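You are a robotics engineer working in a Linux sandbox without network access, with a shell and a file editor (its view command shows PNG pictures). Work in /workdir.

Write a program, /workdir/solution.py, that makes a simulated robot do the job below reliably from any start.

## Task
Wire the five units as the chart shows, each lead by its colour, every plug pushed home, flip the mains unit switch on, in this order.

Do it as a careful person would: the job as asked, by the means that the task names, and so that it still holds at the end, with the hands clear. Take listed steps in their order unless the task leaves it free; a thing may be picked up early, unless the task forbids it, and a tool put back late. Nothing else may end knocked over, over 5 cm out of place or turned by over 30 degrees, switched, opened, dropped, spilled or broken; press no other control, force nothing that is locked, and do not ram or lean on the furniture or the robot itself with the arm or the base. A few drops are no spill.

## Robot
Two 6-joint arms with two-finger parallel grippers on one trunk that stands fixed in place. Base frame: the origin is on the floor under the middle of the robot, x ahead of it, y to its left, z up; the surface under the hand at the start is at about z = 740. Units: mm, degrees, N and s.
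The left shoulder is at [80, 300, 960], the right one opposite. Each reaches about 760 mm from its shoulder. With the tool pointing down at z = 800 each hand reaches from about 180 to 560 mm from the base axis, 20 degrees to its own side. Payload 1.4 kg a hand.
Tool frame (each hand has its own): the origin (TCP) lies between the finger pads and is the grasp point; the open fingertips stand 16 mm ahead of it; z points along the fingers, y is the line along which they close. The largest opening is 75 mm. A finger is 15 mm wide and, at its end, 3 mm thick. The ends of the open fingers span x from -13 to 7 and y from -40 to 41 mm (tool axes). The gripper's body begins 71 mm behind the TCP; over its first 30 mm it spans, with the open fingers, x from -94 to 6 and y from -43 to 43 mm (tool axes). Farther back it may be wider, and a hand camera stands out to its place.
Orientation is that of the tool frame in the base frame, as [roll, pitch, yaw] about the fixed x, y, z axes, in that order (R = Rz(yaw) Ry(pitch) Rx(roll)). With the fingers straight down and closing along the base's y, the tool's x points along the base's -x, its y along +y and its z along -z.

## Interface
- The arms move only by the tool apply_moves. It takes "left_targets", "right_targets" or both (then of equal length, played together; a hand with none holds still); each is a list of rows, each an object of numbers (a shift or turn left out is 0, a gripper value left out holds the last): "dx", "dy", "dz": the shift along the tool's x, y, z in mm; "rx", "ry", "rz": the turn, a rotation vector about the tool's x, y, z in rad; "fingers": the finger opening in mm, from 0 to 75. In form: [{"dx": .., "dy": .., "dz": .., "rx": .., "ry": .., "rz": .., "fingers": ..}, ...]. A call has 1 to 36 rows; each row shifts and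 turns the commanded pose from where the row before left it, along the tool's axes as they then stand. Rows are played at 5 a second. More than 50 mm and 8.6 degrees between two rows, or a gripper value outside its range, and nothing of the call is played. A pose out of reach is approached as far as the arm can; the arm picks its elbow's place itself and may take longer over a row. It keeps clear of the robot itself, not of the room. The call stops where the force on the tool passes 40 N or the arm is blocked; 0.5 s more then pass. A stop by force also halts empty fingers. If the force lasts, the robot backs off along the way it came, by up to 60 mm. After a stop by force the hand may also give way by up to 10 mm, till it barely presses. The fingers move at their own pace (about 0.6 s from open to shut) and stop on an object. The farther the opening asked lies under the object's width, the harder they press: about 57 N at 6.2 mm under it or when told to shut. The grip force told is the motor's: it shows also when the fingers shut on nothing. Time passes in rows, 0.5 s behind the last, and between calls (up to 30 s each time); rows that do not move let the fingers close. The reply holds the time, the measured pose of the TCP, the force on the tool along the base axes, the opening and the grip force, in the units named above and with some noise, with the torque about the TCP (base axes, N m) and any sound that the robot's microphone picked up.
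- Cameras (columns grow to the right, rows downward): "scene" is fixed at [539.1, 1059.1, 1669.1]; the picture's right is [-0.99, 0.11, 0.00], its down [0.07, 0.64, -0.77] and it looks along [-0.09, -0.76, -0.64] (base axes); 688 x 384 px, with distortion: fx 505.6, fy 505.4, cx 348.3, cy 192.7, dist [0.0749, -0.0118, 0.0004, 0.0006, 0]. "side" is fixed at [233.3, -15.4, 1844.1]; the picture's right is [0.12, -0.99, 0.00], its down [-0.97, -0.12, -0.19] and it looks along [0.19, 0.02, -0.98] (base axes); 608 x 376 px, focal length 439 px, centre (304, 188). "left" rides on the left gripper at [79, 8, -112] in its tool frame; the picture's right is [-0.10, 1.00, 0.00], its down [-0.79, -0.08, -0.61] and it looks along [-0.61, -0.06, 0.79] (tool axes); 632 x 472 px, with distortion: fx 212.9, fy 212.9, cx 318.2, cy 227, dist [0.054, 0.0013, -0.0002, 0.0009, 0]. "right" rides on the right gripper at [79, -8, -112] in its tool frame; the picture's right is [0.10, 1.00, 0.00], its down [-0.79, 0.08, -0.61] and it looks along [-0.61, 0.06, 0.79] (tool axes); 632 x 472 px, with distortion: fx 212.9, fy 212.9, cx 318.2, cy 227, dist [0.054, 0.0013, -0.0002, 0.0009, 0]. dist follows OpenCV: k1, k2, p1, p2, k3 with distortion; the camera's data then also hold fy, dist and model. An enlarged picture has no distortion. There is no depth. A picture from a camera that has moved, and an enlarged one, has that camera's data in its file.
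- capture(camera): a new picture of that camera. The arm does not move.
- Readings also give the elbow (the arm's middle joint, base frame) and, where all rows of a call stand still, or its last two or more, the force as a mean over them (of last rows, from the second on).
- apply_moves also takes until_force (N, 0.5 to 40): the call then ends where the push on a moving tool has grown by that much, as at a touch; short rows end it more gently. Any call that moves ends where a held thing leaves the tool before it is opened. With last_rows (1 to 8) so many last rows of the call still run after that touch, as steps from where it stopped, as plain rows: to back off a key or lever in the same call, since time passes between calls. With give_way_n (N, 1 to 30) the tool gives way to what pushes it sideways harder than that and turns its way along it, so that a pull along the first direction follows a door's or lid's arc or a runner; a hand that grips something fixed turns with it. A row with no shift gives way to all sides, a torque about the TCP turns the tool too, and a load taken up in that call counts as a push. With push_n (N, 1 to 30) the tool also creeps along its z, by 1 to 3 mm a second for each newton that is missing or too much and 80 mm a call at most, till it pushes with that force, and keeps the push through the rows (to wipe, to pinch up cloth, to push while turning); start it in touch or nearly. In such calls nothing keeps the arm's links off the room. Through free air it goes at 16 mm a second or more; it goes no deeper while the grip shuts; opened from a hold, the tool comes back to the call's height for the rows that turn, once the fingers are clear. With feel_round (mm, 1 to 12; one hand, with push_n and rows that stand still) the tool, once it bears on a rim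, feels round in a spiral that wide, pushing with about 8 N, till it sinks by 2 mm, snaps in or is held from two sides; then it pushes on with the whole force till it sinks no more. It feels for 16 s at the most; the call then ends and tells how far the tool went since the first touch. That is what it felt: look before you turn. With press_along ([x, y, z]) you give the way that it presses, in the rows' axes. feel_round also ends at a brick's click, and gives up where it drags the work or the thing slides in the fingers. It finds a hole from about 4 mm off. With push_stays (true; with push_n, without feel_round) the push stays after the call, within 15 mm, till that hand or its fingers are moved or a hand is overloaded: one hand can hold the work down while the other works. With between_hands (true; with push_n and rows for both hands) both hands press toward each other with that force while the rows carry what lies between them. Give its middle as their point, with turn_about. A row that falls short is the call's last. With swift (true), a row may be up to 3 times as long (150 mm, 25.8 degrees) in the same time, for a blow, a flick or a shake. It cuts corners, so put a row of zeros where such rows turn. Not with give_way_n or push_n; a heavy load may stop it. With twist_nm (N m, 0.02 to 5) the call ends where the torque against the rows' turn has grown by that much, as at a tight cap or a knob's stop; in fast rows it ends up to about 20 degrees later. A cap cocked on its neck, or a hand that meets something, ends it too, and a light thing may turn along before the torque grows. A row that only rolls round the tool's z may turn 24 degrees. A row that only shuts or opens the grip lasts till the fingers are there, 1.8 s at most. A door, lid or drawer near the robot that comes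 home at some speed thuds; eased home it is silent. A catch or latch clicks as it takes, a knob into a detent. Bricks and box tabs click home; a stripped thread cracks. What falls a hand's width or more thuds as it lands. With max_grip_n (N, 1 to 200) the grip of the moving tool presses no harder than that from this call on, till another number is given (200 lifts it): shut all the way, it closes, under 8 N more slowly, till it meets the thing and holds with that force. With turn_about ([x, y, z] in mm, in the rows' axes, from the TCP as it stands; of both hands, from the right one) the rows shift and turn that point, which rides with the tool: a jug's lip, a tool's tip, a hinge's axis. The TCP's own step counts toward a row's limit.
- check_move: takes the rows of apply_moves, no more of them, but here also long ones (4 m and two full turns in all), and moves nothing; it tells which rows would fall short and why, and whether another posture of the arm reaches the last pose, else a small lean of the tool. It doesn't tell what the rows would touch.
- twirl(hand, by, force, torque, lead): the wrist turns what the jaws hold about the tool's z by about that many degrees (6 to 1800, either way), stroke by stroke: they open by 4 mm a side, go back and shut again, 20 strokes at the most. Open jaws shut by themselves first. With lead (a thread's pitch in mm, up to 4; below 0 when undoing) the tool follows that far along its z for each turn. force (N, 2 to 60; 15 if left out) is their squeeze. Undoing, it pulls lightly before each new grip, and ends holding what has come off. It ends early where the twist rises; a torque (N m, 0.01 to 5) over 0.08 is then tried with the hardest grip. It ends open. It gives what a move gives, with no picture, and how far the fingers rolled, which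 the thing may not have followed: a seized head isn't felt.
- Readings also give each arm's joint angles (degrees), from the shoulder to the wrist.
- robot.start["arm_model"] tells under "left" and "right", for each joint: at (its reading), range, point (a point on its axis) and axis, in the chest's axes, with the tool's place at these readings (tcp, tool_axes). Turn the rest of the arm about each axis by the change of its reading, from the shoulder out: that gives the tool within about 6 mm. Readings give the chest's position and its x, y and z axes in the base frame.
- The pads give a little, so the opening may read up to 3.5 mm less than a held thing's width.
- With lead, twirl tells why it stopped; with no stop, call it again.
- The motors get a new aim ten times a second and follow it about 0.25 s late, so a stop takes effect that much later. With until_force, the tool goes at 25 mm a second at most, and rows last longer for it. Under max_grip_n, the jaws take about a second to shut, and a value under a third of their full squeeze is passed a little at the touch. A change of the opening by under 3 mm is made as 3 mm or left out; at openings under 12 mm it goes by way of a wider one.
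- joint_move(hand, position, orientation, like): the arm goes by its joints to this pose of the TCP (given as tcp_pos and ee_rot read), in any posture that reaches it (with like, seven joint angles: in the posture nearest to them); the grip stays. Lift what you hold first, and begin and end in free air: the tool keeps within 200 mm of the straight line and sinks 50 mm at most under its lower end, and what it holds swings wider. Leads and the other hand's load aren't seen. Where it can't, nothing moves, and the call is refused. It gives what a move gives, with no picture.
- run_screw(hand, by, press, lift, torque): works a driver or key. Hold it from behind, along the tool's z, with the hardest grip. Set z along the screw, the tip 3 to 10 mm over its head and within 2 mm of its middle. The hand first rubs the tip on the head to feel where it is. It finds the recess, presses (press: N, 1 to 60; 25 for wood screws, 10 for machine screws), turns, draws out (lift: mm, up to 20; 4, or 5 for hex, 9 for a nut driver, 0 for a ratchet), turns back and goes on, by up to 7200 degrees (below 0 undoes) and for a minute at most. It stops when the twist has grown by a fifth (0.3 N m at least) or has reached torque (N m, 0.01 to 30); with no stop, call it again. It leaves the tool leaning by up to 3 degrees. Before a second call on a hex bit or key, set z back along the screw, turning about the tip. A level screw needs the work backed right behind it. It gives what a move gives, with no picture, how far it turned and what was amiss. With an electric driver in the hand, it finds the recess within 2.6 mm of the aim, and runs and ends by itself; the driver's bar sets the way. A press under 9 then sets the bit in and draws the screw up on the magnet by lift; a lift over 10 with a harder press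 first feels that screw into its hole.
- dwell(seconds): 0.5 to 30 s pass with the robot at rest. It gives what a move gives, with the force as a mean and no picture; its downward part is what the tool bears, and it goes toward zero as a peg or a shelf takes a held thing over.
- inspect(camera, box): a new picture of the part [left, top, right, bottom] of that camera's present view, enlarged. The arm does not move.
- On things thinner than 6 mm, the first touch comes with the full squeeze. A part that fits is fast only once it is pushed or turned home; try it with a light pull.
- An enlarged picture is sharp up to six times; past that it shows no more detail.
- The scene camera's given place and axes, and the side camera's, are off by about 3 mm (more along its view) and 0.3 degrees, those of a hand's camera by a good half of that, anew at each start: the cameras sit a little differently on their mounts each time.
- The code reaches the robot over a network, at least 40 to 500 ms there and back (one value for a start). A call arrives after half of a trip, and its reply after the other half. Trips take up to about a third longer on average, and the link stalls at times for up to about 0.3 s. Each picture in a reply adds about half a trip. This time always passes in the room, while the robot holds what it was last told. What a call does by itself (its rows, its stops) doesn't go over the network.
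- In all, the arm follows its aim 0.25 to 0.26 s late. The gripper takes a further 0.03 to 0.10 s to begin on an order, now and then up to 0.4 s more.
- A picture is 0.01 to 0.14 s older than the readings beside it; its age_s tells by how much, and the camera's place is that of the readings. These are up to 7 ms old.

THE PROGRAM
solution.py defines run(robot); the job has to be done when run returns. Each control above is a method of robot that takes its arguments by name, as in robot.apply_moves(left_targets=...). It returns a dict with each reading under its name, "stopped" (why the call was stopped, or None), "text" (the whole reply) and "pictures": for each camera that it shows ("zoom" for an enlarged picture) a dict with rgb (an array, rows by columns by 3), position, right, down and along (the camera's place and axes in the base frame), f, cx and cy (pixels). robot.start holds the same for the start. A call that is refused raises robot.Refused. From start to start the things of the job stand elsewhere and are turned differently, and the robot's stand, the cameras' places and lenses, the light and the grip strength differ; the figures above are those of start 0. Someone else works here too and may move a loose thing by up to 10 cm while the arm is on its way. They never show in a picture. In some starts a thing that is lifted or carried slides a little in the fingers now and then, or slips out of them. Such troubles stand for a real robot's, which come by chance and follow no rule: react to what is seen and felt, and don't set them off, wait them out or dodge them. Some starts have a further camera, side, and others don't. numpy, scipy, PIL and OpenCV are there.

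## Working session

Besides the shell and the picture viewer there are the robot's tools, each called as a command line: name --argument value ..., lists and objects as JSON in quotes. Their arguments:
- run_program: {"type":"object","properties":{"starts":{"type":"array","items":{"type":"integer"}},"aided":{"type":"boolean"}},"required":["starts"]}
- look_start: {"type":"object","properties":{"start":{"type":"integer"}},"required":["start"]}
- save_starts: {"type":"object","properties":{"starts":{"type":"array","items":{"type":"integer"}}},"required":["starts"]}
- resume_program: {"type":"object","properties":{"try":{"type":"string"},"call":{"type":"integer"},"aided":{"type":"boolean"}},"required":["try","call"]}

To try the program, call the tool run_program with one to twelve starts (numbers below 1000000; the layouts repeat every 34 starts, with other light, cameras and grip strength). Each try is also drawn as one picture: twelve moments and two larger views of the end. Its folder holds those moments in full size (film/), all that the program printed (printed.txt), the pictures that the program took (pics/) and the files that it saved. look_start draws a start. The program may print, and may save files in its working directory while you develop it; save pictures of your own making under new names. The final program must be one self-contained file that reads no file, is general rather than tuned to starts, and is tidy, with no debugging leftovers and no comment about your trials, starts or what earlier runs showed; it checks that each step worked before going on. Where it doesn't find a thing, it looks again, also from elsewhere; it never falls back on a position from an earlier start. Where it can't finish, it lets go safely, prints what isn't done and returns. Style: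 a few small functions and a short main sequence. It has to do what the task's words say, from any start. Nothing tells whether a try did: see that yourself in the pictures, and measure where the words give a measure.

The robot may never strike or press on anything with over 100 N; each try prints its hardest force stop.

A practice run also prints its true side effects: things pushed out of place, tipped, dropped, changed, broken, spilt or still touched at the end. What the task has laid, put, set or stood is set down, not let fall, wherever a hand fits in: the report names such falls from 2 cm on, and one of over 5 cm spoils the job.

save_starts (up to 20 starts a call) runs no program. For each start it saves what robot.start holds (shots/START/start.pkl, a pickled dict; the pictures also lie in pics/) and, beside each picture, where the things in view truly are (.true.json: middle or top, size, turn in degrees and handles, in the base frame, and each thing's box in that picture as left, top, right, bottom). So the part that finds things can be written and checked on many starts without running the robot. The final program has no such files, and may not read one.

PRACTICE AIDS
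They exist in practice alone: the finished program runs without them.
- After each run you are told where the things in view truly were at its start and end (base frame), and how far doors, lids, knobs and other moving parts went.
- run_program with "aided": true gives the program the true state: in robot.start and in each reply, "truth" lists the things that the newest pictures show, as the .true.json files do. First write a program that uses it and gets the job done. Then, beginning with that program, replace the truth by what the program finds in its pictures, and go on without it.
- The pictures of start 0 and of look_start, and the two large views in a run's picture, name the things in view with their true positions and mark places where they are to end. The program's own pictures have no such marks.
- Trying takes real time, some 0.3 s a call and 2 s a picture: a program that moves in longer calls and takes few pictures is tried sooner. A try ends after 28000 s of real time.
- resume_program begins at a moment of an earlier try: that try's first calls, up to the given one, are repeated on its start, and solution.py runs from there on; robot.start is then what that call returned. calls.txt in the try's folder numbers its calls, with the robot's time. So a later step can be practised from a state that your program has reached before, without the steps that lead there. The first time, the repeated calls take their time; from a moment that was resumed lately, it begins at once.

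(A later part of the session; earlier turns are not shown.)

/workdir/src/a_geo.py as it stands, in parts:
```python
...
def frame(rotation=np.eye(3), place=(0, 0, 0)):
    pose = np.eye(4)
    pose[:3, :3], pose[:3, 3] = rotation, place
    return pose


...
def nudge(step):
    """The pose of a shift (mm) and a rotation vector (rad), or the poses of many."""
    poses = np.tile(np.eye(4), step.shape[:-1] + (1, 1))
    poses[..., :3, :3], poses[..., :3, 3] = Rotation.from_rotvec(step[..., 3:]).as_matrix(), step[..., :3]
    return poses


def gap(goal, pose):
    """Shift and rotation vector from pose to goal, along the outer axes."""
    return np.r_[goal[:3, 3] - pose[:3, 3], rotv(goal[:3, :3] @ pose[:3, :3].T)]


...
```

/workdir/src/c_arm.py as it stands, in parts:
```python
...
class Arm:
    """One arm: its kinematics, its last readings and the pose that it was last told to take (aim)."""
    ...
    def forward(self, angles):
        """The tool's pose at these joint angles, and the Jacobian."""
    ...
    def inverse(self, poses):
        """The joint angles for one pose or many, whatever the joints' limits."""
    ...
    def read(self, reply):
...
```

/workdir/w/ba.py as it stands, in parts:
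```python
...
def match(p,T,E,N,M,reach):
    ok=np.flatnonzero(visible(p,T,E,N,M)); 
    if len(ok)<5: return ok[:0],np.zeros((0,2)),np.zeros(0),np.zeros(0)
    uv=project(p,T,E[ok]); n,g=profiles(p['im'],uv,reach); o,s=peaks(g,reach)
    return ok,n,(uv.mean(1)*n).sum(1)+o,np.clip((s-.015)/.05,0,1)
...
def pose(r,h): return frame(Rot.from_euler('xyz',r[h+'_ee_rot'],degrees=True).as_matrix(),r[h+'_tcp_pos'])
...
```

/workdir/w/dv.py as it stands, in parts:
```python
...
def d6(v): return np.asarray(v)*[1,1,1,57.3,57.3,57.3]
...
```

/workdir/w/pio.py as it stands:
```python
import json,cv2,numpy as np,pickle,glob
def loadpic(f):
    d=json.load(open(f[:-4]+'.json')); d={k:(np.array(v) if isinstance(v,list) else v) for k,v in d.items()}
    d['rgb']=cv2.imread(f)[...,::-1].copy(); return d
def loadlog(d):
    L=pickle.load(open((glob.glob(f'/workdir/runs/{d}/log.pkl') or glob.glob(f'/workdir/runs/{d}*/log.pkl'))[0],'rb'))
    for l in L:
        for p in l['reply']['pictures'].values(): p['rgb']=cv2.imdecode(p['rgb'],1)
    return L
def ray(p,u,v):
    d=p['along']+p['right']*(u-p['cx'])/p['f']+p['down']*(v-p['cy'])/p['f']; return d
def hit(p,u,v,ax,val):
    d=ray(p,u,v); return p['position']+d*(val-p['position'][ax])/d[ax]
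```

run_program --starts '[0,1,2,3]' --aided true

```text
start 0: the program ran to its end; ended at 766 s after 421 calls; force stops 0; side effects: none; picture: runs/016_start0/film.png
truly, at the start (base frame, mm): yellow lead middle [439.0, 217.0, 744.0]; yellow plug middle [424.0, 330.0, 747.0], turned 8.0 degrees; yellow plug middle [454.0, 105.0, 747.0], turned -172.0 degrees; green lead middle [457.0, -172.0, 744.0]; green plug middle [455.0, -41.0, 747.0], turned 1.0 degrees; green plug middle [459.0, -303.0, 747.0], turned -179.0 degrees; white lead middle [425.0, 263.0, 743.0]; white plug middle [434.0, 397.0, 747.0], turned -4.0 degrees; white plug middle [416.0, 128.0, 747.0], turned 176.0 degrees; red lead middle [356.0, -87.0, 743.0]; red plug middle [412.0, 35.0, 747.0], turned -25.0 degrees; red plug middle [299.0, -210.0, 747.0], turned 155.0 degrees; blue lead middle [267.0, 116.0, 743.0]; blue plug middle [243.0, 293.0, 747.0], turned 8.0 degrees; blue plug middle [290.0, -60.0, 747.0], turned -172.0 degrees; mains unit switch middle [573.0, 49.0, 828.0], slid to 0.0 (shut 0.0, open 18.0)
truly, at the end (base frame, mm): yellow lead middle [455.0, 267.0, 775.0]; yellow plug middle [516.0, 320.0, 781.0], turned -90.0 degrees; yellow plug middle [517.0, 234.0, 780.0], turned -90.0 degrees; green lead middle [450.0, -197.0, 771.0]; green plug middle [525.0, -154.0, 780.0], turned -90.0 degrees; green plug middle [524.0, -255.0, 780.0], turned -90.0 degrees; white lead middle [446.0, 122.0, 767.0]; white plug middle [515.0, 190.0, 780.0], turned -91.0 degrees; white plug middle [514.0, 64.0, 779.0], turned -90.0 degrees; red lead middle [448.0, -38.0, 770.0]; red plug middle [515.0, 16.0, 780.0], turned -90.0 degrees; red plug middle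 [515.0, -110.0, 780.0], turned -90.0 degrees; blue lead middle [438.0, 32.0, 770.0]; blue plug middle [516.0, 147.0, 781.0], turned -92.0 degrees; blue plug middle [516.0, -66.0, 780.0], turned -90.0 degrees; mains unit switch middle [573.0, 33.0, 828.0], slid to 16.0 (shut 0.0, open 18.0)
truly, parts that move: mains unit switch slides from 0 (shut) to 18 (open) mm: 0 at the start, 0 to 16 on the way, 16 at the end
6  -1.5   4.7] dheld [0.7 0.1 0.  0.2 0.2 0.3] [([473.0, 148.0, 780.0], -88.0, 91)]
372 t675   settle [-2.2  0.5 -1.4  0.1  0.5 -0.3]
374 t675 fit 0.75 0.59 tip [-2.2  2.  -1.6  0.   0.1 -1.9] dheld [ 0.2  0.3  0.2 -0.1 -1.  -0.3] [([503.0, 150.0, 778.0], -93.0, 89)]
375 t680   feel 3 -1.4 [-0.7  2.9 -0.8  0.3  0.   0.5] [-6.9  1.4  0.6] 
376 t684   feel 3 -1.6 [-0.9  3.2 -0.1  0.3 -0.2  0.5] [-3.4  0.5  0.3] 
377 t686   feel 8 -1.4 [ 0.6  3.6  0.5  0.2 -0.7  0.7] [-9.6  1.  -0.7] 
378 t688   feel 13 -1.5 [ 1.7  3.3  1.   0.5 -1.3  0.9] [-13.8   0.   -1. ] 
378 t688 MISS
382 t690 fit 0.77 0.6 tip [-1.7  2.  -1.1  0.2  2.4 -0.4] dheld [-0.1 -0.5  0.  -0.2 -0.1 -0.3] [([503.0, 149.0, 779.0], -91.0, 90)]
383 t696   settle [ 0.   0.6 -0.  -0.1 -0.3  0. ]
385 t696 fit 0.78 0.57 tip [-9.2  0.8  0.7 -0.1 -1.3 -0.6] dheld [ 0.1 -0.2 -0.1 -0.  -0.1 -0.5] [([498.0, 148.0, 780.0], -91.0, 90)]
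386 t702   settle [ 0.1 -0.3 -1.1  0.  -0.   0.1]
388 t702 fit 0.77 0.55 tip [-10.4  -2.9  -0.    1.    0.4   2.5] dheld [ 0.1  0.3  0.1  0.4 -0.   0.3] [([502.0, 146.0, 778.0], -91.0, 88)]
389 t707   feel 3 -2.6 [-1.8 -3.   3.  -0.2  0.1 -0.7] [-4.6 -0.3  1.4] 
390 t711   feel 3 -2.1 [-1.3 -3.1  2.7 -0.4 -0.3 -0.4] [-3.  -0.6  1.4] 
391 t713   feel 8 -2.4 [-0.3 -2.8  3.3 -0.5 -0.8 -0.5] [-9.2  0.5 -0.9] 
392 t715   feel 13 -0.5 [ 2.8 -3.3  3.6 -0.7 -1.5 -0.1] [-11.7  -1.4   0.4] 
393 t718   push 18 -2.7 [ 1.   0.1  0.   0.1 -0.4  0.2] [-14.6  -0.6   2.9] [0.14, 0.27, 0.04]  
394 t720   push 23 -2.0 [ 1.8 -0.2  0.1  0.4 -1.   0.5] [-11.8  -0.7   0.4] [0.09, 0.29, 0.01]  
395 t722   push 27 0.3 [ 0.3 -0.9 -0.7  1.  -0.5  0.5] [ 0.8 -1.4 -5.2] [0.28, 0.21, 0.05]  nd): the arm was blocked; the comma
396 t725   push 30 1.9 [ 1.9 -0.7 -0.9  0.5 -2.   0.6] [-2.5 -1.1 -4. ] [0.19, -0.21, 0.04] heard: snap and): the arm was blocked; the comm
400 t727 slid 0.55364126900972 0.870786715341156
400 t727 fit 0.87 0.55 tip [ 7.4  0.6 -1.9  0.6 -1.1 -0.6] dheld [-0.7  0.2 -1.3  1.8  5.   0.6] [([516.0, 147.0, 781.0], -92.0, 87)]
400 t727 HOME
408 t739 knob 0.61 11.046381 9.036240493897788 [ 7.72 -3.12 -7.44 -0.16  1.54 -2.32]
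410 t748 knob grip [ 2.51 -1.97  1.37 -0.43 -0.51 -0.22] 11.3
411 t750    5 6.12928121320161 [-1.1 -7.4  0.4 -0.5 -0.  -1.4] [0.4 3.5 1.7]  None
412 t752    10 19.259234067867165 [ -2.1 -21.8   1.3  -1.3  -0.5  -2.3] [-1.4  7.6 -1.9]  None
419 t761 knob 0.6 11.091272 -7.049275054313065 [ 8.26 -2.61 -7.41 -0.3   1.58 -2.31]
All plugs are home and the switch is on.
real 933

start 1: the program ran to its end; ended at 740 s after 420 calls; force stops 0; side effects: none; picture: runs/016_start1/film.png
truly, at the start (base frame, mm): yellow lead middle [459.0, 217.0, 744.0]; yellow plug middle [475.0, 330.0, 747.0], turned -8.0 degrees; yellow plug middle [444.0, 105.0, 747.0], turned 172.0 degrees; green lead middle [453.0, -217.0, 744.0]; green plug middle [480.0, -88.0, 747.0], turned -12.0 degrees; green plug middle [427.0, -345.0, 747.0], turned 168.0 degrees; white lead middle [389.0, 169.0, 743.0]; white plug middle [373.0, 303.0, 747.0], turned 7.0 degrees; white plug middle [405.0, 36.0, 747.0], turned -173.0 degrees; red lead middle [300.0, -89.0, 743.0]; red plug middle [275.0, 43.0, 747.0], turned 11.0 degrees; red plug middle [324.0, -222.0, 747.0], turned -169.0 degrees; blue lead middle [369.0, 67.0, 743.0]; blue plug middle [328.0, 240.0, 747.0], turned 13.0 degrees; blue plug middle [410.0, -107.0, 747.0], turned -167.0 degrees; mains unit switch middle [573.0, 49.0, 828.0], slid to 0.0 (shut 0.0, open 18.0)
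truly, at the end (base frame, mm): yellow lead middle [454.0, 270.0, 772.0]; yellow plug middle [517.0, 320.0, 780.0], turned -90.0 degrees; yellow plug middle [517.0, 234.0, 780.0], turned -90.0 degrees; green lead middle [452.0, -195.0, 774.0]; green plug middle [525.0, -154.0, 780.0], turned -90.0 degrees; green plug middle [525.0, -255.0, 780.0], turned -90.0 degrees; white lead middle [487.0, 107.0, 765.0]; white plug middle [515.0, 64.0, 780.0], turned -90.0 degrees; white plug middle [515.0, 190.0, 780.0], turned -90.0 degrees; red lead middle [445.0, -40.0, 772.0]; red plug middle [515.0, 16.0, 780.0], turned -89.0 degrees; red plug middle [514.0, -110.0, 780.0], turned -90.0 degrees; blue lead middle [437.0, 33.0, 764.0]; blue plug middle [515.0, 146.0, 779.0], turned -90.0 degrees; blue plug middle [516.0, -66.0, 780.0], turned -90.0 degrees; mains unit switch middle [573.0, 49.0, 828.0], slid to 0.0 (shut 0.0, open 18.0)
truly, parts that move: mains unit switch slides from 0 (shut) to 18 (open) mm: 0 at the start, 0 to 0 on the way, 0 at the end
8 -1.4  0.  -1.5 -0.1] dheld [ 0.1 -0.5  0.3  0.5 -0.1  0.1] [([502.0, -109.0, 780.0], -90.0, 89)]
366 t640   feel 3 1.8 [ 2.5 -1.9  1.4 -0.  -0.6 -0.1] [-2.3  0.3  0.8] 
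367 t644   feel 3 2.3 [ 3.  -1.6  1.5 -0.1 -0.4  0.1] [-2.9 -0.8  1.8] 
368 t646   feel 8 3.2 [ 5.2 -2.7  2.  -0.4 -0.9 -0.4] [-7.7  0.6  2. ] 
369 t648   feel 13 4.1 [ 7.3 -3.5  3.  -0.3 -1.1 -0.2] [-14.5  -1.1   1.4] 
370 t650   push 18 -2.4 [ 1.4 -0.6  0.6 -0.2 -0.5  0.3] [-14.9  -0.6   0.1] [0.05, 0.01, 0.07]  
371 t653   push 23 -0.6 [ 3.2 -0.8  0.7 -0.2 -1.1  0.4] [-11.6  -0.2  -0.5] [-0.05, 0.18, 0.03]  
372 t656   push 27 -0.1 [ 3.7 -0.9  0.5 -0.3 -1.3  0.3] [-13.8  -0.4  -0.8] [-0.02, 0.07, -0.01]  
373 t658   push 30 0.9 [ 0.9  0.5 -2.1  0.5 -0.4  0.8] [ 1.6  0.5 -3. ] [0.0, 0.03, -0.01] heard: snap and): the arm was blocked; the comm
377 t659 slid 0.6080566526130261 0.8467432950191571
377 t659 fit 0.85 0.55 tip [ 8.7 -0.4 -2.6  1.7  4.3  1.5] dheld [ 1.9  0.5 -1.3 -0.3  4.   0.1] [([514.0, -110.0, 782.0], -89.0, 85)]
377 t659 HOME
387 t672 survey  ~y(428,270|-130 0.98) ~g(504,-228|-30 0.41) ~w(252,-202|-70 1.33) r(278,10|140 1.57) ~r(274,32|140 1.34) ~b(550,-20|0 1.44)
387 t672 == red [278.  10.] 140 LOAD right [  0. -40.   0.] 
391 t681 hover 0.97 [ 9.34 16.69  5.05  4.25 -1.15  0.42]
393 t688 take [ 0.67  1.01 -2.17  0.24 -0.07 -0.07] 12.8
394 t688 held 0.73 [-1.8 -3.8  0.8 -2.5 -2.3 -0.4]
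396 t698   settle [-1.6 -1.8 -2.7 -0.3  0.4  0.1]
398 t698 slid 0.45895822755034593 0.7571265731928065
398 t698 fit 0.76 0.76 tip [-24.4  -4.7 -13.7  -1.6   4.1  -3.2] dheld [ 1.1  1.5 -0.1 -0.5 -0.1  0.3] [([480.0, 12.0, 766.0], -93.0, 88)]
399 t705   settle [-0.1 -0.5 -2.8 -0.1  0.2 -0.1]
401 t705 fit 0.77 0.62 tip [-4.3 -0.2 -4.9  1.   1.3 -0.6] dheld [-0.2 -0.  -0.1  1.1  0.  -0.1] [([498.0, 15.0, 775.0], -89.0, 91)]
402 t710   feel 3 4.4 [ 5.1 -1.1  1.6  0.3 -1.  -0.6] [-3.7 -2.2 -1.3] 
403 t714   feel 3 5.9 [ 6.6 -1.3  1.8 -0.2 -0.4 -0.3] [-3.6 -1.7  1.3] 
404 t716   feel 8 7.9 [ 9.9 -2.7  2.4 -0.1 -0.7 -0.4] [-10.5  -3.    0.9] 
405 t718   feel 13 10.4 [13.6 -3.4  3.3  0.1 -1.  -0.5] [-14.3  -3.7  -0.4] 
406 t720   push 18 -0.5 [ 3.3 -0.6  0.5  0.2 -0.6 -0.5] [-11.    2.9   1.5] [-0.09, 0.25, -0.07] heard: snap 
410 t722 fit 0.72 0.63 tip [ 9.5  0.2 -1.6  2.3  0.3  1.6] dheld [ 0.2 -0.1 -0.4  0.5  3.   0. ] [([515.0, 16.0, 780.0], -89.0, 90)]
410 t722 HOME
418 t735 knob 0.59 11.202755 9.128316154552492 [ 6.77 -2.87  2.05 -1.89  0.19  0.8 ]
Not done: the switch was not seen.
real 869

start 2: the program ran to its end; ended at 848 s after 459 calls; force stops 0; side effects: none; picture: runs/016_start2/film.png
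truly, at the start (base frame, mm): yellow lead middle [486.0, 248.0, 744.0]; yellow plug middle [479.0, 361.0, 747.0], turned 4.0 degrees; yellow plug middle [493.0, 134.0, 747.0], turned -176.0 degrees; green lead middle [457.0, -88.0, 744.0]; green plug middle [466.0, 42.0, 747.0], turned -4.0 degrees; green plug middle [448.0, -219.0, 747.0], turned 176.0 degrees; white lead middle [420.0, 115.0, 743.0]; white plug middle [423.0, 250.0, 747.0], turned -1.0 degrees; white plug middle [417.0, -19.0, 747.0], turned 179.0 degrees; red lead middle [380.0, -163.0, 743.0]; red plug middle [365.0, -29.0, 747.0], turned 6.0 degrees; red plug middle [395.0, -296.0, 747.0], turned -174.0 degrees; blue lead middle [290.0, 99.0, 743.0]; blue plug middle [335.0, 272.0, 747.0], turned -14.0 degrees; blue plug middle [246.0, -73.0, 747.0], turned 166.0 degrees; mains unit switch middle [573.0, 49.0, 828.0], slid to 0.0 (shut 0.0, open 18.0)
truly, at the end (base frame, mm): yellow lead middle [457.0, 264.0, 773.0]; yellow plug middle [517.0, 320.0, 780.0], turned -89.0 degrees; yellow plug middle [517.0, 234.0, 780.0], turned -89.0 degrees; green lead middle [457.0, -88.0, 744.0]; green plug middle [466.0, 42.0, 747.0], turned -4.0 degrees; green plug middle [448.0, -219.0, 747.0], turned 176.0 degrees; white lead middle [446.0, 116.0, 777.0]; white plug middle [514.0, 189.0, 781.0], turned -86.0 degrees; white plug middle [515.0, 64.0, 780.0], turned -90.0 degrees; red lead middle [408.0, -56.0, 757.0]; red plug middle [406.0, 46.0, 747.0], turned -41.0 degrees; red plug middle [515.0, -110.0, 780.0], turned -90.0 degrees; blue lead middle [290.0, 99.0, 743.0]; blue plug middle [335.0, 272.0, 747.0], turned -14.0 degrees; blue plug middle [246.0, -73.0, 747.0], turned 166.0 degrees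; mains unit switch middle [573.0, 49.0, 828.0], slid to 0.0 (shut 0.0, open 18.0)
truly, parts that move: mains unit switch slides from 0 (shut) to 18 (open) mm: 0 at the start, 0 to 0 on the way, 0 at the end
(326,270|80 1.48)
368 t682 == red [396.  38.] -130 LOAD left [  0. -34.   0.] 
372 t692 hover 0.84 [  9.66  -7.58  -1.05 -12.74 -12.98  -3.14]
374 t699 take [ 2.77  1.38 19.83  1.18 -0.64  0.89] 0.0
red lead: the fingers did not close on the plug
384 t711 survey  ~y(436,258|-140 0.87) g(462,36|80 1.56) g(446,-210|-90 1.52) ~g(460,14|-90 0.84) ~w(240,128|-80 1.26) r(396,38|-130 1.27 !-10,-8,0|-179) ~r(410,56|50 0.20) b(244,-74|-100 1.54) b(326,272|80 1.50)
384 t711 == red [396.  38.] -130 LOAD left [  0. -34.   0.] 
388 t720 hover 0.82 [ 10.13  -7.03  -0.26 -12.56 -12.84  -3.44]
390 t727 take [ 1.87  0.47 19.34  1.18 -0.64  0.88] 0.0
red lead: the fingers did not close on the plug
400 t739 survey  ~y(446,232|-180 0.87) g(462,36|80 1.54) g(444,-210|-90 1.49) ~g(460,14|-90 0.87) ~w(224,212|100 1.24) r(396,38|-130 1.32 !-10,-8,0|-179) ~r(410,56|50 -0.00) b(244,-72|-100 1.52) b(326,272|80 1.48)
400 t739 == red [396.  38.] -130 LOAD left [  0. -34.   0.] 
404 t748 hover 0.85 [ 10.73  -6.21   0.77 -10.43 -13.81  -3.65]
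406 t756 take [ 2.58  1.83 19.11  1.42 -0.53  0.48] 0.0
red lead: the fingers did not close on the plug
416 t767 survey  ~y(446,232|-180 0.87) g(462,36|80 1.56) g(446,-210|-90 1.51) ~g(460,14|-80 0.82) ~w(240,128|-80 1.25) r(396,38|-130 1.28 !-10,-8,0|-179) ~r(410,56|50 0.15) b(244,-74|-100 1.54) b(328,272|70 1.47)
416 t767 == red [396.  38.] -130 LOAD left [  0. -34.   0.] 
420 t777 hover 0.86 [ 11.27  -5.55   0.41 -10.5  -13.71  -3.54]
422 t784 take [ 2.26 -0.14 19.47  1.12 -0.7   0.81] 0.0
red lead: the fingers did not close on the plug
432 t796 survey  ~y(446,232|-180 0.87) g(462,36|80 1.56) g(446,-210|-90 1.52) ~w(240,126|-80 1.25) r(396,38|-130 1.27 !-10,-8,0|-179) ~r(410,56|50 0.22) b(244,-74|-100 1.53) b(326,272|80 1.49)
432 t796 == red [396.  38.] -130 LOAD left [  0. -34.   0.] 
436 t806 hover 0.72 [  8.95  -8.44  -2.   -13.83 -13.38  -3.85]
438 t813 take [ 1.98  1.34 21.28  1.17 -0.66  0.69] 0.0
red lead: the fingers did not close on the plug
448 t825 survey  ~y(446,232|-180 0.87) g(462,36|80 1.56) g(446,-210|-90 1.50) ~g(460,14|-80 0.85) ~w(242,124|-80 1.24) r(396,38|-130 1.27 !-10,-8,0|-179) ~r(410,56|50 0.21) b(244,-72|-100 1.54) b(328,272|70 1.49)
448 t825 == red [396.  38.] -130 LOAD left [  0. -34.   0.] 
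452 t835 hover 0.82 [  9.79  -7.48  -0.54 -12.81 -13.13  -3.42]
454 t842 take [ 3.41  0.11 20.02  0.96 -1.02  0.83] 0.0
red lead: the fingers did not close on the plug
Not done: no plug in COIL, LOAD, MOTOR, PULSE, STEP.
real 888

start 3: the program ran to its end; ended at 1150 s after 546 calls; force stops 1, the hardest at 42 N; side effects: none; picture: runs/016_start3/film.png
truly, at the start (base frame, mm): yellow lead middle [460.0, 147.0, 744.0]; yellow plug middle [491.0, 257.0, 747.0], turned -15.0 degrees; yellow plug middle [430.0, 38.0, 747.0], turned 164.0 degrees; green lead middle [472.0, -107.0, 744.0]; green plug middle [479.0, 23.0, 747.0], turned -3.0 degrees; green plug middle [465.0, -238.0, 747.0], turned 177.0 degrees; white lead middle [468.0, 264.0, 744.0]; white plug middle [436.0, 395.0, 747.0], turned 14.0 degrees; white plug middle [500.0, 134.0, 747.0], turned -165.0 degrees; red lead middle [336.0, -180.0, 744.0]; red plug middle [381.0, -53.0, 747.0], turned -20.0 degrees; red plug middle [293.0, -307.0, 747.0], turned 161.0 degrees; blue lead middle [380.0, -34.0, 743.0]; blue plug middle [410.0, 142.0, 747.0], turned -10.0 degrees; blue plug middle [350.0, -209.0, 747.0], turned 170.0 degrees; mains unit switch middle [573.0, 49.0, 828.0], slid to 0.0 (shut 0.0, open 18.0)
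truly, at the end (base frame, mm): yellow lead middle [453.0, 281.0, 778.0]; yellow plug middle [517.0, 320.0, 780.0], turned 90.0 degrees; yellow plug middle [516.0, 234.0, 779.0], turned 89.0 degrees; green lead middle [395.0, -190.0, 764.0]; green plug middle [513.0, -154.0, 780.0], turned 91.0 degrees; green plug middle [320.0, -230.0, 747.0], turned 151.0 degrees; white lead middle [448.0, 119.0, 767.0]; white plug middle [515.0, 190.0, 780.0], turned -90.0 degrees; white plug middle [514.0, 64.0, 779.0], turned -90.0 degrees; red lead middle [396.0, -162.0, 759.0]; red plug middle [514.0, -110.0, 779.0], turned -134.0 degrees; red plug middle [274.0, -206.0, 747.0], turned 96.0 degrees; blue lead middle [436.0, 30.0, 766.0]; blue plug middle [516.0, 146.0, 780.0], turned -89.0 degrees; blue plug middle [512.0, -65.0, 779.0], turned -91.0 degrees; mains unit switch middle [573.0, 49.0, 828.0], slid to 0.0 (shut 0.0, open 18.0)
truly, parts that move: mains unit switch slides from 0 (shut) to 18 (open) mm: 0 at the start, 0 to 0 on the way, 0 at the end
8 -1.3 -1.   2.4  0.1] dheld [-0.2  0.3 -0.1 -0.8 -0.   0.1] [([488.0, -153.0, 779.0], 91.0, 91)]
480 t1029   feel 3 4.3 [ 5.1  1.   4.5  0.3 -0.9 -0.2] [-3.2 -0.8  0.7] 
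481 t1034   feel 3 8.0 [ 8.8 -1.1  1.4  0.2 -0.5 -0.3] [ 0.7 -0.2 -3.9] 
482 t1036   feel 8 13.4 [15.4 -1.8  1.7  0.3 -1.2 -0.6] [-4.1  0.1 -2. ] 
483 t1038   feel 13 15.0 [18.3 -2.4  3.2  0.4 -1.  -0.6] [-13.7  -1.3  -0.5] 
484 t1040   push 18 -3.0 [ 0.8 -0.7  0.5  0.2 -0.   0.3] [-14.7  -1.5   0.4] [0.01, 0.24, 0.02]  
485 t1043   push 23 -2.3 [ 1.5 -1.   0.7  0.8  0.1  0.5] [-14.3  -0.5   0.1] [0.01, 0.32, 0.0]  
486 t1046   push 27 3.4 [ 7.2 -0.9  1.9  2.  -0.4 -0.1] [-10.1   0.7   0.6] [-0.01, 0.43, -0.09]  
487 t1049   push 30 4.6 [ 4.6  0.2 -0.5  3.3  1.5  0.1] [-1.6  0.9 -2. ] [-0.09, 0.07, 0.05]  and): the arm was blocked; the comm
488 t1051   push 30 5.4 [ 5.4  0.2 -0.3  3.6  1.4  0.1] [-2.2  1.8 -2.2] [-0.02, 0.03, -0.03]  and): the arm was blocked; the comm
489 t1054   push 32 4.6 [ 4.6 -0.3 -0.1  4.6  1.   0.4] [-0.1  1.9 -1.7] [-0.02, 0.1, -0.01]  and): the arm was blocked; the comm
493 t1056 fit 0.84 0.69 tip [22.5 -0.6 -1.7  4.8  3.2 -0.2] dheld [ 0.2  0.1  0.  -0.4  1.6  0.1] [([513.0, -154.0, 780.0], 91.0, 90)]
493 t1056 NO SNAP
503 t1072 survey  ~y(440,270|130 1.16) ~g(322,-238|160 1.41) ~w(240,-540|120 1.33) r(268,-210|-170 1.55) ~r(498,-106|20 0.48) ~b(450,80|40 0.83)
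503 t1072 == red [ 268. -210.] -170 LOAD right [ 31.26  -0.   177.28] (array([380.04, -63.93]), -40)
507 t1083 hover 0.98 [ 8.36 11.14  2.76 -8.57 -6.96 -7.43]
509 t1087 take [-10.39 -10.23  30.15   0.04   0.51   5.7 ] 0.0
red lead: the fingers did not close on the plug
519 t1100 survey  ~y(440,270|130 1.15) ~g(340,-226|160 1.38) ~w(242,-542|-80 1.52) r(284,-192|-180 1.56 !10,14,0|-6) ~b(644,-312|-180 0.89)
519 t1100 == red [ 284. -192.] -180 LOAD right [ 31.26  -0.   177.28] (array([380.04, -63.93]), -40)
523 t1110 hover 0.91 [-9.05 -5.87  2.07 -8.4  -3.2   3.08]
525 t1114 take [ 9.01  6.5  33.44  0.1  -0.1  -2.67] 0.0
red lead: the fingers did not close on the plug
535 t1128 survey  ~y(440,270|130 1.14) ~g(340,-228|160 1.39) ~w(242,-538|-70 1.37) r(284,-194|-180 1.54 !10,12,0|-6) ~b(652,-312|0 0.95)
535 t1128 == red [ 284. -194.] -180 LOAD right [ 31.26  -0.   177.28] (array([380.04, -63.93]), -40)
539 t1138 hover 0.91 [-10.81  -4.06   4.02  -9.06  -2.33   3.68]
541 t1142 take [ 8.87  4.13 30.69 -0.19  0.09 -3.32] 0.0
red lead: the fingers did not close on the plug
Not done: no plug in LOAD.
real 1303
```

```bash
cd /workdir && cat > w/sum.py <<'EOF'
import sys,re,glob
for d in sorted(sum((glob.glob('/workdir/runs/'+a+'*') for a in sys.argv[1:]),[])):
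    print('##',d[-12:]); out=''
    for l in open(d+'/printed.txt'):
        p=l.split()
        if not p: continue
        if not p[0].isdigit():
            if not l.startswith(' '): out+=' <'+l.strip()[:70]+'>'
            continue
        k=p[2]
        if k=='==':
            m=re.match(r'.*== (\w+) \[(.*?)\] (\S+) (\w+) (\w+) \[(.*?)\](.*)',l); print(out) if out else 0
            out='%s %s %s/%s (%s|%s) g%s%s:'%(p[0],m[1][0],m[4],m[5][0],','.join(x.rstrip('.') for x in m[2].split()),m[3],','.join('%.0f'%float(x) for x in m[6].split()),' MOVE' if m[7].strip() else '')
        elif k=='hover': out+=' h'+p[3]
        elif k=='take': out+=' w'+p[-1]
        elif k=='held': out+=' H'+p[3]
        elif k=='fit': out+=' f%s/%s'%(p[3][1:],p[4][1:])
        elif k=='slid': out+=' SLID'
        elif k=='feel': out+=' '+p[4]+('*' if 'snap' in l else '')
        elif k=='push': out+=' p%s:%s'%(p[3],p[4])+('*' if 'snap' in l else '')+('!' if 'blocked' in l or 'force' in l else '')
        elif k in('survey','settle','row'): pass
        else: out+=' '+' '.join(p[2:5])[:40]
    print(out)
EOF
python3 w/sum.py 016 | cut -c1-330
```

```text
## s/016_start0
14 y START/l (448,112|-80) g0,-40,0: h0.9 w13.0 H0.84 f.79/.93 f.8/.94 2.7 5.6 9.3 11.3 p18:-2.6 p23:-2.3 p27:-2.3! p30:2.1*! SLID f.78/.94 HOME
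49 y KEY/l (380,378|100) g0,-40,0: h0.93 w12.7 H0.81 f.82/.88 f.81/.83 2.4 4.5 6.0 8.6 p18:-2.7 p23:-0.8 p27:1.9*! SLID f.76/.77 HOME
83 g COIL/r (460,-292|-80) g0,-40,0: h0.97 w12.7 H0.76 f.76/.96 f.73/.84 3.9 7.9 11.8 16.6 p18:-2.5 p23:-2.0 p27:2.2! p30:4.9! p30:5.8! p32:6.6*! SLID f.77/.94 HOME
120 g MOTOR/r (414,-74|80) g0,-40,0: h0.89 w13.0 H0.76 f.78/.87 f.8/.8 2.5 5.5 10.7 17.8 p18:-0.2 p23:3.8 p27:10.1* SLID f.89/.85 HOME
155 w SUPPLY/l (424,406|80) g0,-40,0: h0.91 w13.0 H0.82 SLID f.73/.78 f.74/.82 3.0 4.2 5.7 9.1* f.7/.77 HOME
186 w LOGIC/l (408,68|-40) g0,-40,0: h0.8 w13.2 H0.83 f.72/.91 f.73/.92 2.2 4.9 6.9 7.5 p18:-2.1 p23:-0.7 p27:0.3* f.8/.91 HOME
221 r LOAD/r (404,34|60) g0,-40,0: h0.97 w13.0 H0.84 f.77/.85 f.77/.72 -0.2 2.1 4.1 5.3 p18:0.7* f.83/.77 HOME
254 r POWER/l (312,-132|-120) g0,-40,0: h0.98 w13.0 H0.8 f.77/.86 f.77/.73 3.9 5.1 6.9 11.6* f.73/.69 HOME
286 b PULSE/l (274,-62|-80) g0,-40,0: h1.0 w14.2 H0.78 f.85/.73 f.74/.65 5.3 8.8 12.0 12.5 p18:-1.8 p23:3.4* f.81/.52 HOME
320 b STEP/r (264,154|110) g0,-20,0 MOVE: h0.91 w14.2
338 b STEP/l (330,114|30) g0,-40,0: h0.96 w14.4 H0.72 f.75/.47 <blue lead: the plug or its socket was not seen>
361 b STEP/l (438,150|20) g0,-40,0: h1.0 w13.9 H0.67 f.77/.65 f.75/.59 -1.4 -1.6 -1.4 -1.5 MISS f.77/.6 f.78/.57 f.77/.55 -2.6 -2.1 -2.4 -0.5 p18:-2.7 p23:-2.0 p27:0.3! p30:1.9*! SLID f.87/.55 HOME knob 0.61 11.046381 knob grip [ 5 6.12928121320161 [-1.1 10 19.259234067867165 [ knob 0.6 11.091272 <All plugs are home and the swit
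## s/016_start1
14 y KEY/l (468,326|80) g0,-40,0: h0.95 w12.9 H0.9 f.87/.94 f.8/.91 1.1 2.9 6.6 8.9 p18:-2.9 p23:-0.4 p27:1.8*! f.67/.89 HOME
48 y START/l (394,170|-100) g0,-40,0: h0.95 w13.3 H0.8 f.72/.92 f.9/.92 2.4 4.8 8.6 11.1 p18:-2.0 p23:1.0* SLID f.88/.93 HOME
81 g MOTOR/r (472,-96|80) g0,-40,0: h0.98 w12.9 H0.87 f.8/.91 f.86/.86 4.0 8.3 14.7 19.4 p18:0.2 p23:1.2 p27:2.0 p30:9.1! p30:11.2*! SLID f.89/.92 HOME
117 g COIL/r (388,-320|-90) g0,-40,0: h0.97 w12.8 H0.75 f.73/.0 f.81/.0 5.9 10.2 14.3 17.9 p18:-1.6 p23:1.5 p27:5.8 p30:8.3*! f.7/.0 HOME
152 w SUPPLY/l (404,28|-80) g0,-40,0: h0.86 w13.0 H0.87 f.82/.84 f.81/.85 1.0 2.3 2.8 4.2 p18:-1.0 p23:1.4* f.75/.77 HOME
186 w LOGIC/l (354,372|100) g0,-40,0: h0.9 w12.8 H0.82 f.83/.89 f.62/.81 2.4 4.6 6.3 7.6 p18:-2.0 p23:1.1* f.7/.85 HOME
220 b PULSE/l (406,-106|-80) g0,-40,0: h1.0 w13.9 H0.74 SLID f.92/.78 f.83/.74 1.9 5.2 9.0 14.1* f.66/.71 HOME
252 b STEP/r (320,186|100) g0,-40,0 MOVE: h0.87 w0.0 <blue lead: the fingers did not close on the plug>
268 b STEP/r (328,180|100) g0,-40,0 MOVE: h0.71 w0.0 <blue lead: the fingers did not close on the plug>
284 b STEP/r (326,182|100) g0,-40,0 MOVE: h0.85 w14.1
302 r POWER/r (330,-212|-80) g0,-20,0 MOVE: h0.98 w12.9
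319 b STEP/l (432,140|30) g0,-40,0: h0.99 w14.1 H0.87 f.83/.77 f.81/.66 1.9 3.0 4.7 5.0 p18:-2.5 p23:1.8* SLID f.76/.63 HOME
352 r POWER/r (384,-204|-30) g0,-40,0: h1.0 w13.3 H0.89 f.81/.83 f.77/.63 1.8 2.3 3.2 4.1 p18:-2.4 p23:-0.6 p27:-0.1 p30:0.9*! SLID f.85/.55 HOME
387 r LOAD/r (278,10|140) g0,-40,0: h0.97 w12.8 H0.73 SLID f.76/.76 f.77/.62 4.4 5.9 7.9 10.4 p18:-0.5* f.72/.63 HOME knob 0.59 11.202755 <Not done: the switch was not seen.> <real 869>
## s/016_start2
14 y KEY/l (474,364|90) g0,-40,0: h0.93 w13.0 H0.86 f.87/.95 f.83/.92 2.0 4.1 4.7 8.6 p18:-2.9 p23:1.3* f.82/.85 HOME
47 y START/l (440,158|-60) g0,-40,0: h0.93 w13.2 H0.88 f.89/.91 f.84/.88 2.4 4.7 6.7 10.1 p18:-1.9 p23:0.5* f.85/.93 HOME
80 w LOGIC/l (414,-24|-90) g0,-40,0: h0.92 w12.8 H0.86 f.69/.92 f.74/.93 2.9 4.1 5.6 6.8 p18:-1.3 p23:1.0* f.79/.92 HOME
114 w SUPPLY/l (408,262|80) g0,-40,0: h0.91 w13.0 H0.8 f.71/.84 f.72/.86 5.2 5.9 6.5 8.5 p18:-0.9* f.83/.83 HOME
146 r POWER/r (394,-298|-80) g0,-40,0: h0.93 w12.8 H0.85 f.85/.89 f.86/.89 3.3 5.1 7.3 8.1 p18:-2.6 p23:-0.6 p27:1.8* SLID f.8/.93 HOME
180 r LOAD/r (334,58|110) g0,-40,0: h0.93 w13.0 H0.75 f.77/.79 f.77/.69 5.8 6.1 6.5 6.7 MISS f.78/.68 f.74/.76 f.79/.74 6.7 7.4 7.2 7.9 MISS f.71/.65 f.76/.71 f.77/.73 6.8 7.1 7.3 7.7 MISS f.77/.64 <red lead: the plug did not go in>
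242 r LOAD/l (406,50|50) g0,-40,0: h0.6 <red lead: the plug is not where it was seen>
256 r LOAD/l (396,38|-130) g0,-34,0: h0.86 w0.0 <red lead: the fingers did not close on the plug>
272 r LOAD/l (396,38|-130) g0,-34,0: h0.65 w0.0 <red lead: the fingers did not close on the plug>
288 r LOAD/l (396,38|-130) g0,-34,0: h0.84 w0.0 <red lead: the fingers did not close on the plug>
304 r LOAD/l (396,38|-130) g0,-34,0: h0.82 w0.0 <red lead: the fingers did not close on the plug>
320 r LOAD/l (396,38|-130) g0,-34,0: h0.82 w0.0 <red lead: the fingers did not close on the plug>
336 r LOAD/l (396,38|-130) g0,-34,0: h0.81 w0.0 <red lead: the fingers did not close on the plug>
352 r LOAD/l (396,38|-130) g0,-34,0: h0.82 w0.0 <red lead: the fingers did not close on the plug>
368 r LOAD/l (396,38|-130) g0,-34,0: h0.84 w0.0 <red lead: the fingers did not close on the plug>
384 r LOAD/l (396,38|-130) g0,-34,0: h0.82 w0.0 <red lead: the fingers did not close on the plug>
400 r LOAD/l (396,38|-130) g0,-34,0: h0.85 w0.0 <red lead: the fingers did not close on the plug>
416 r LOAD/l (396,38|-130) g0,-34,0: h0.86 w0.0 <red lead: the fingers did not close on the plug>
432 r LOAD/l (396,38|-130) g0,-34,0: h0.72 w0.0 <red lead: the fingers did not close on the plug>
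448 r LOAD/l (396,38|-130) g0,-34,0: h0.82 w0.0 <red lead: the fingers did not close on the plug> <Not done: no plug in COIL, LOAD, MOTOR, PULSE, STEP.> <real 888>
## s/016_start3
20 y KEY/l (458,154|50) g0,-40,0: h0.49 <yellow lead: the plug is not where it was seen>
34 w LOGIC/l (500,130|-70) g13,-40,-5 MOVE: h0.96 w13.6
51 y KEY/l (468,166|50) g0,-40,0: h0.4 <yellow lead: the plug is not where it was seen>
64 y KEY/l (484,248|70) g0,-40,0: h0.95 w9.0 <yellow lead: the fingers did not close on the plug>
81 y KEY/l (470,256|70) g0,-40,0: h0.89 w13.2 H0.82 f.68/.94 f.71/.89 2.4 3.7 6.6 9.1 p18:0.4* f.82/.88 HOME
113 g COIL/r (464,-222|90) g0,-40,0: h0.88 w13.2 H0.89 f.88/.82 SLID f.78/.94 5.3 11.5 14.8 14.9 p18:-3.1 p23:-3.0 p27:-26.7! p30:-15.3! p30:-14.8! p32:-12.3! f.71/.94 NO SNAP
150 w LOGIC/l (408,174|-40) g0,-40,0: h0.83 w13.2 H0.74 f.74/.9 f.63/.92 2.8 3.4 4.1 5.3 p18:-1.3 p23:-0.4* f.7/.9 HOME
184 w SUPPLY/l (308,212|110) g31,-0,177 MOVE: h0.82 w13.9
201 w SUPPLY/l (424,246|70) g0,-40,0: h0.82 w12.7 H0.77 f.8/.84 f.81/.84 2.0 3.4 4.9 8.6* f.75/.84 HOME
232 y START/l (370,170|-110) g0,-40,0: h0.9 w12.9 H0.8 f.7/.81 f.8/.76 3.5 5.2 9.0 10.9 p18:-2.4 p23:-0.2* f.8/.67 HOME
265 b PULSE/l (356,-174|-100) g0,-40,0: h1.0 w14.1 H0.95 f.89/.86 f.87/.84 1.9 2.4 4.3 6.5 p18:-2.2 p23:-1.8 p27:-0.7 p30:-0.2 p30:-0.1 p32:0.1 f.87/.84 NO SNAP
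303 b STEP/l (346,190|90) g0,0,0 MOVE: h1.0 w14.1
320 b STEP/l (376,176|40) g0,-40,0: h0.99 w14.1 H0.85 f.83/.67 f.87/.68 3.2 4.6 7.7 9.1 p18:-2.2 p23:1.5* f.81/.63 HOME
353 r LOAD/r (416,2|70) g0,-40,0: h0.88 w13.0 H0.9 SLID f.84/.74 SLID f.83/.74 -26.7 -54.8 -65.7 -57.8 MISS f.85/.9 f.85/.72 f.8/.73 -27.6 -54.9 -66.9 -60.8 MISS SLID f.86/.86 f.86/.77 f.8/.76 -28.3 -55.0 -63.8 -55.5 MISS f.82/.91 <red lead: the plug did not go in>
415 r POWER/r (358,-90|-10) g0,-40,0: h0.93 w13.2 H0.92 f.83/.89 f.86/.71 6.8 8.2 9.0 10.3 p18:-1.7 p23:-0.5* f.87/.67 HOME
449 g MOTOR/r (462,-270|160) g30,42,168 MOVE: h0.75 w13.2
466 g MOTOR/r (322,-104|100) g0,-40,0: h0.66 w13.0 H0.81 f.84/.92 f.81/.76 4.3 8.0 13.4 15.0 p18:-3.0 p23:-2.3 p27:3.4 p30:4.6! p30:5.4! p32:4.6! f.84/.69 NO SNAP
503 r LOAD/r (268,-210|-170) g31,-0,177 MOVE: h0.98 w0.0 <red lead: the fingers did not close on the plug>
519 r LOAD/r (284,-192|-180) g31,-0,177 MOVE: h0.91 w0.0 <red lead: the fingers did not close on the plug>
535 r LOAD/r (284,-194|-180) g31,-0,177 MOVE: h0.91 w0.0 <red lead: the fingers did not close on the plug> <Not done: no plug in LOAD.> <real 1303>
```

```bash
cd /workdir && sed -i 's/turn(y=t\[.tilt.\]-90)/turn(y=90-t["tilt"])/' w/dv.py && cat >> w/dv.py <<'EOF'
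class Fake:
    def __init__(s,L): s.start=L[0]['reply']
def aims(L):
    """yields (i, call, hand, aim, pose, arm) for each move"""
    R=Fake(L); arms={h:Arm(R,h) for h in('left','right')}
    for i,l in enumerate(L):
        a=l['args']; r=l['reply']
        if l['call']=='joint_move': h=a['hand']; arms[h].aim=frame(Rotation.from_euler('xyz',a['orientation'],degrees=True).as_matrix(),a['position'])
        elif l['call']=='apply_moves':
            h='left' if 'left_targets' in a else 'right'
            for row in a[h+'_targets']: arms[h].aim=arms[h].aim@nudge(np.array([row.get(k,0) for k in('dx','dy','dz','rx','ry','rz')],float))
        else: continue
        arms[h].read(r); yield i,l,arms[h]
EOF
cat > w/t.py <<'EOF'
from dv import *
X=[];Y=[]
for s in range(4):
    L=loadlog(f'016_start{s}')
    for i,l,arm in aims(L):
        if l['tag'][:1] in(('feel',),('push',)) and not arm.stopped:
            q=arm.inverse(arm.pose); dq=arm.inverse(arm.aim)-q; J=arm.forward(q)[1]
            tau=-J.T@np.r_[arm.force,np.array(l['reply'][arm.hand+'_wrist_torque'])*1e3]
            X.append(dq*[arm.side,1,1,1,arm.side,arm.side]); Y.append(tau/1e3*[arm.side,1,1,1,arm.side,arm.side])
        if s==3 and (113<i<140 or 360<i<372 or 505<i<511): print(i,l['tag'][:1],len(l['args'].get(arm.hand+'_targets',[])),arm.pose[:3,3],'aim-pose',d6(gap(arm.aim,arm.pose)).round(0),arm.force,arm.opening,(arm.stopped or '')[:60],[x for x in l['reply']['text'].split('\n') if not x.startswith(('left','right','chest','clock','stops','stopped'))])
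X=np.array(X);Y=np.array(Y)
for j in range(6):
    A=np.c_[X[:,j],np.ones(len(X))]; c=np.linalg.lstsq(A,Y[:,j],rcond=None)[0]; print(j,c,(Y[:,j]-A@c).std(),Y[:,j].std())
EOF
python3 w/t.py | cut -c1-330
```

```text
114 ('hover',) 0 [ 459.2 -233.3  869.1] aim-pose [ 5. -0. -2.  0. -0. -0.] [-6.2  1.4  0.1] 0.0  []
115 ('hover',) 18 [ 463.9 -233.9  792.7] aim-pose [ 0.  0. -0. -0. -0.  0.] [0.6 0.3 1.2] 26.0  []
117 ('take',) 19 [ 467.3 -238.3  757. ] aim-pose [ -3.   1. -12.  -0.   0.  -0.] [-1.7 -0.2  5.1] 25.9  []
118 ('take',) 1 [ 468.2 -238.2  757.1] aim-pose [ -4.   0. -12.  -0.   1.   0.] [-0.8 -0.5  5.7] 13.2  []
120 ('carry',) 23 [ 444.2 -254.2  795.8] aim-pose [ 3. -1. -0. -0.  0. -0.] [-3.8 -0.2 -0.9] 13.2  []
121 ('carry',) 14 [ 448.6 -253.8  783.6] aim-pose [ 2.  0.  2.  0. -1. -0.] [-1.1  0.3 -2.6] 13.2  []
124 ('fit',) 16 [ 475.  -258.6  793. ] aim-pose [ 4.  0.  4.  0. -1. -0.] [ 0.  -0.3 -0.2] 13.2  []
127 ('feel',) 10 [ 486.9 -253.2  799.3] aim-pose [16.  2. 14.  0. -4. -0.] [-2.5 -0.2 -0.2] 13.0  []
128 ('feel',) 17 [ 493.1 -252.   801.6] aim-pose [15.  1. 12.  0. -4. -0.] [-1.8  0.4 -0.4] 13.0  []
129 ('feel',) 7 [ 497.6 -251.7  800.7] aim-pose [ 45.   2.  43.   1. -12.  -1.] [-7.4 -0.6  2.7] 13.0  []
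130 ('feel',) 7 [ 499.  -252.   801.2] aim-pose [ 72.   3.  76.   2. -20.  -1.] [-15.8   0.1   3.2] 13.0  []
131 ('push',) 8 [ 499.7 -252.4  801.8] aim-pose [ 80.   4.  93.   3. -23.  -1.] [-15.7  -0.3   3.5] 13.0  []
132 ('push',) 10 [ 499.8 -252.7  802.1] aim-pose [ 80.   4.  94.   2. -24.  -2.] [-15.   -1.2   1.5] 13.0  []
133 ('push',) 11 [ 472.3 -254.8  786.8] aim-pose [0. 0. 0. 0. 0. 0.] [-4.4 -0.9 -1.7] 13.0 stopped in row 7 (right hand): the arm was blocked; the comm []
134 ('push',) 16 [ 483.7 -253.9  800.8] aim-pose [0. 0. 0. 0. 0. 0.] [-5.3 -0.1  0.7] 13.0 stopped in row 10 (right hand): the arm was blocked; the com []
135 ('push',) 15 [ 484.2 -254.8  804.5] aim-pose [0. 0. 0. 0. 0. 0.] [-3.9 -0.1  1.3] 13.0 stopped in row 10 (right hand): the arm was blocked; the com []
136 ('push',) 17 [ 486.7 -256.7  812.9] aim-pose [0. 0. 0. 0. 0. 0.] [-4.9 -0.1  0.9] 13.0 stopped in row 10 (right hand): the arm was blocked; the com []
137 ('push',) 1 [ 490.7 -256.8  813.4] aim-pose [-4.  0. -0.  0.  1.  0.] [-1.9  0.8  3.2] 13.0  []
138 ('push',) 1 [ 491.5 -256.7  810.3] aim-pose [-1. -0.  3.  0.  0.  0.] [-4.4  0.4  3.5] 13.0  []
361 ('carry',) 19 [463.8  15.3 800. ] aim-pose [ 1.  0. -4. -0.  1. -0.] [-3.4 -4.4  0. ] 13.0  []
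362 ('carry',) 19 [470.5  20.6 781.4] aim-pose [ 4.  3.  0. -4. -1. -0.] [-1.8 -2.3  1.2] 13.0  []
365 ('fit',) 15 [473.3  22.  784.7] aim-pose [21. 18. -1. -5. -8. -3.] [ 0.2  0.2 -0.5] 13.0  []
368 ('feel',) 9 [473.3  22.2 784.7] aim-pose [ 46.  26.   9.  -3. -12.  -5.] [ 0.4 -0.5  1. ] 13.0  []
369 ('feel',) 17 [445.3  18.  786.7] aim-pose [ 48.  30.   6.  -2. -12.  -5.] [ -4.9 -10.1   0.9] 13.0  []
370 ('feel',) 7 [435.6  12.1 791.9] aim-pose [ 47.  35.  12.  -2. -13.  -5.] [-0.4 -3.1 -0.2] 13.0  []
371 ('feel',) 7 [444.8  10.7 802.3] aim-pose [ 44.  34.  12.  -2. -12.  -5.] [ 0.3 -1.5 -1.7] 13.0  []
506 ('hover',) 18 [ 263.  -211.1  792.9] aim-pose [ 1.  0.  1.  0. -0. -0.] [ 0.9  0.  -0.9] 26.0  []
508 ('take',) 19 [ 262.  -209.3  790.5] aim-pose [ 10.  10. -41.  -0.  -1.  -6.] [-2.3 -3.1  2.1] 26.0  []
509 ('take',) 1 [ 262.  -209.2  790.4] aim-pose [ 10.  10. -41.  -0.  -1.  -6.] [-1.7 -1.   0.5] 0.0  []
510 ('recover',) 1 [ 262.1 -209.2  790.4] aim-pose [ 10.  10. -41.  -0.  -1.  -5.] [-1.1 -1.5  1.6] 26.0  []
0 [72.54  0.01] 0.5502938997691964 1.585080847810766
1 [ 4.77 -1.07] 1.1375247248497162 1.1899185996957329
2 [-0.24 -2.19] 2.2540463031479496 2.2542341628324896
3 [ 6.92 -0.52] 0.7424891922637011 1.2520238669195434
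4 [5.24 0.08] 0.31046186597509057 0.46802826963514416
5 [0.04 0.01] 0.08366085985369942 0.08367494645501414
```

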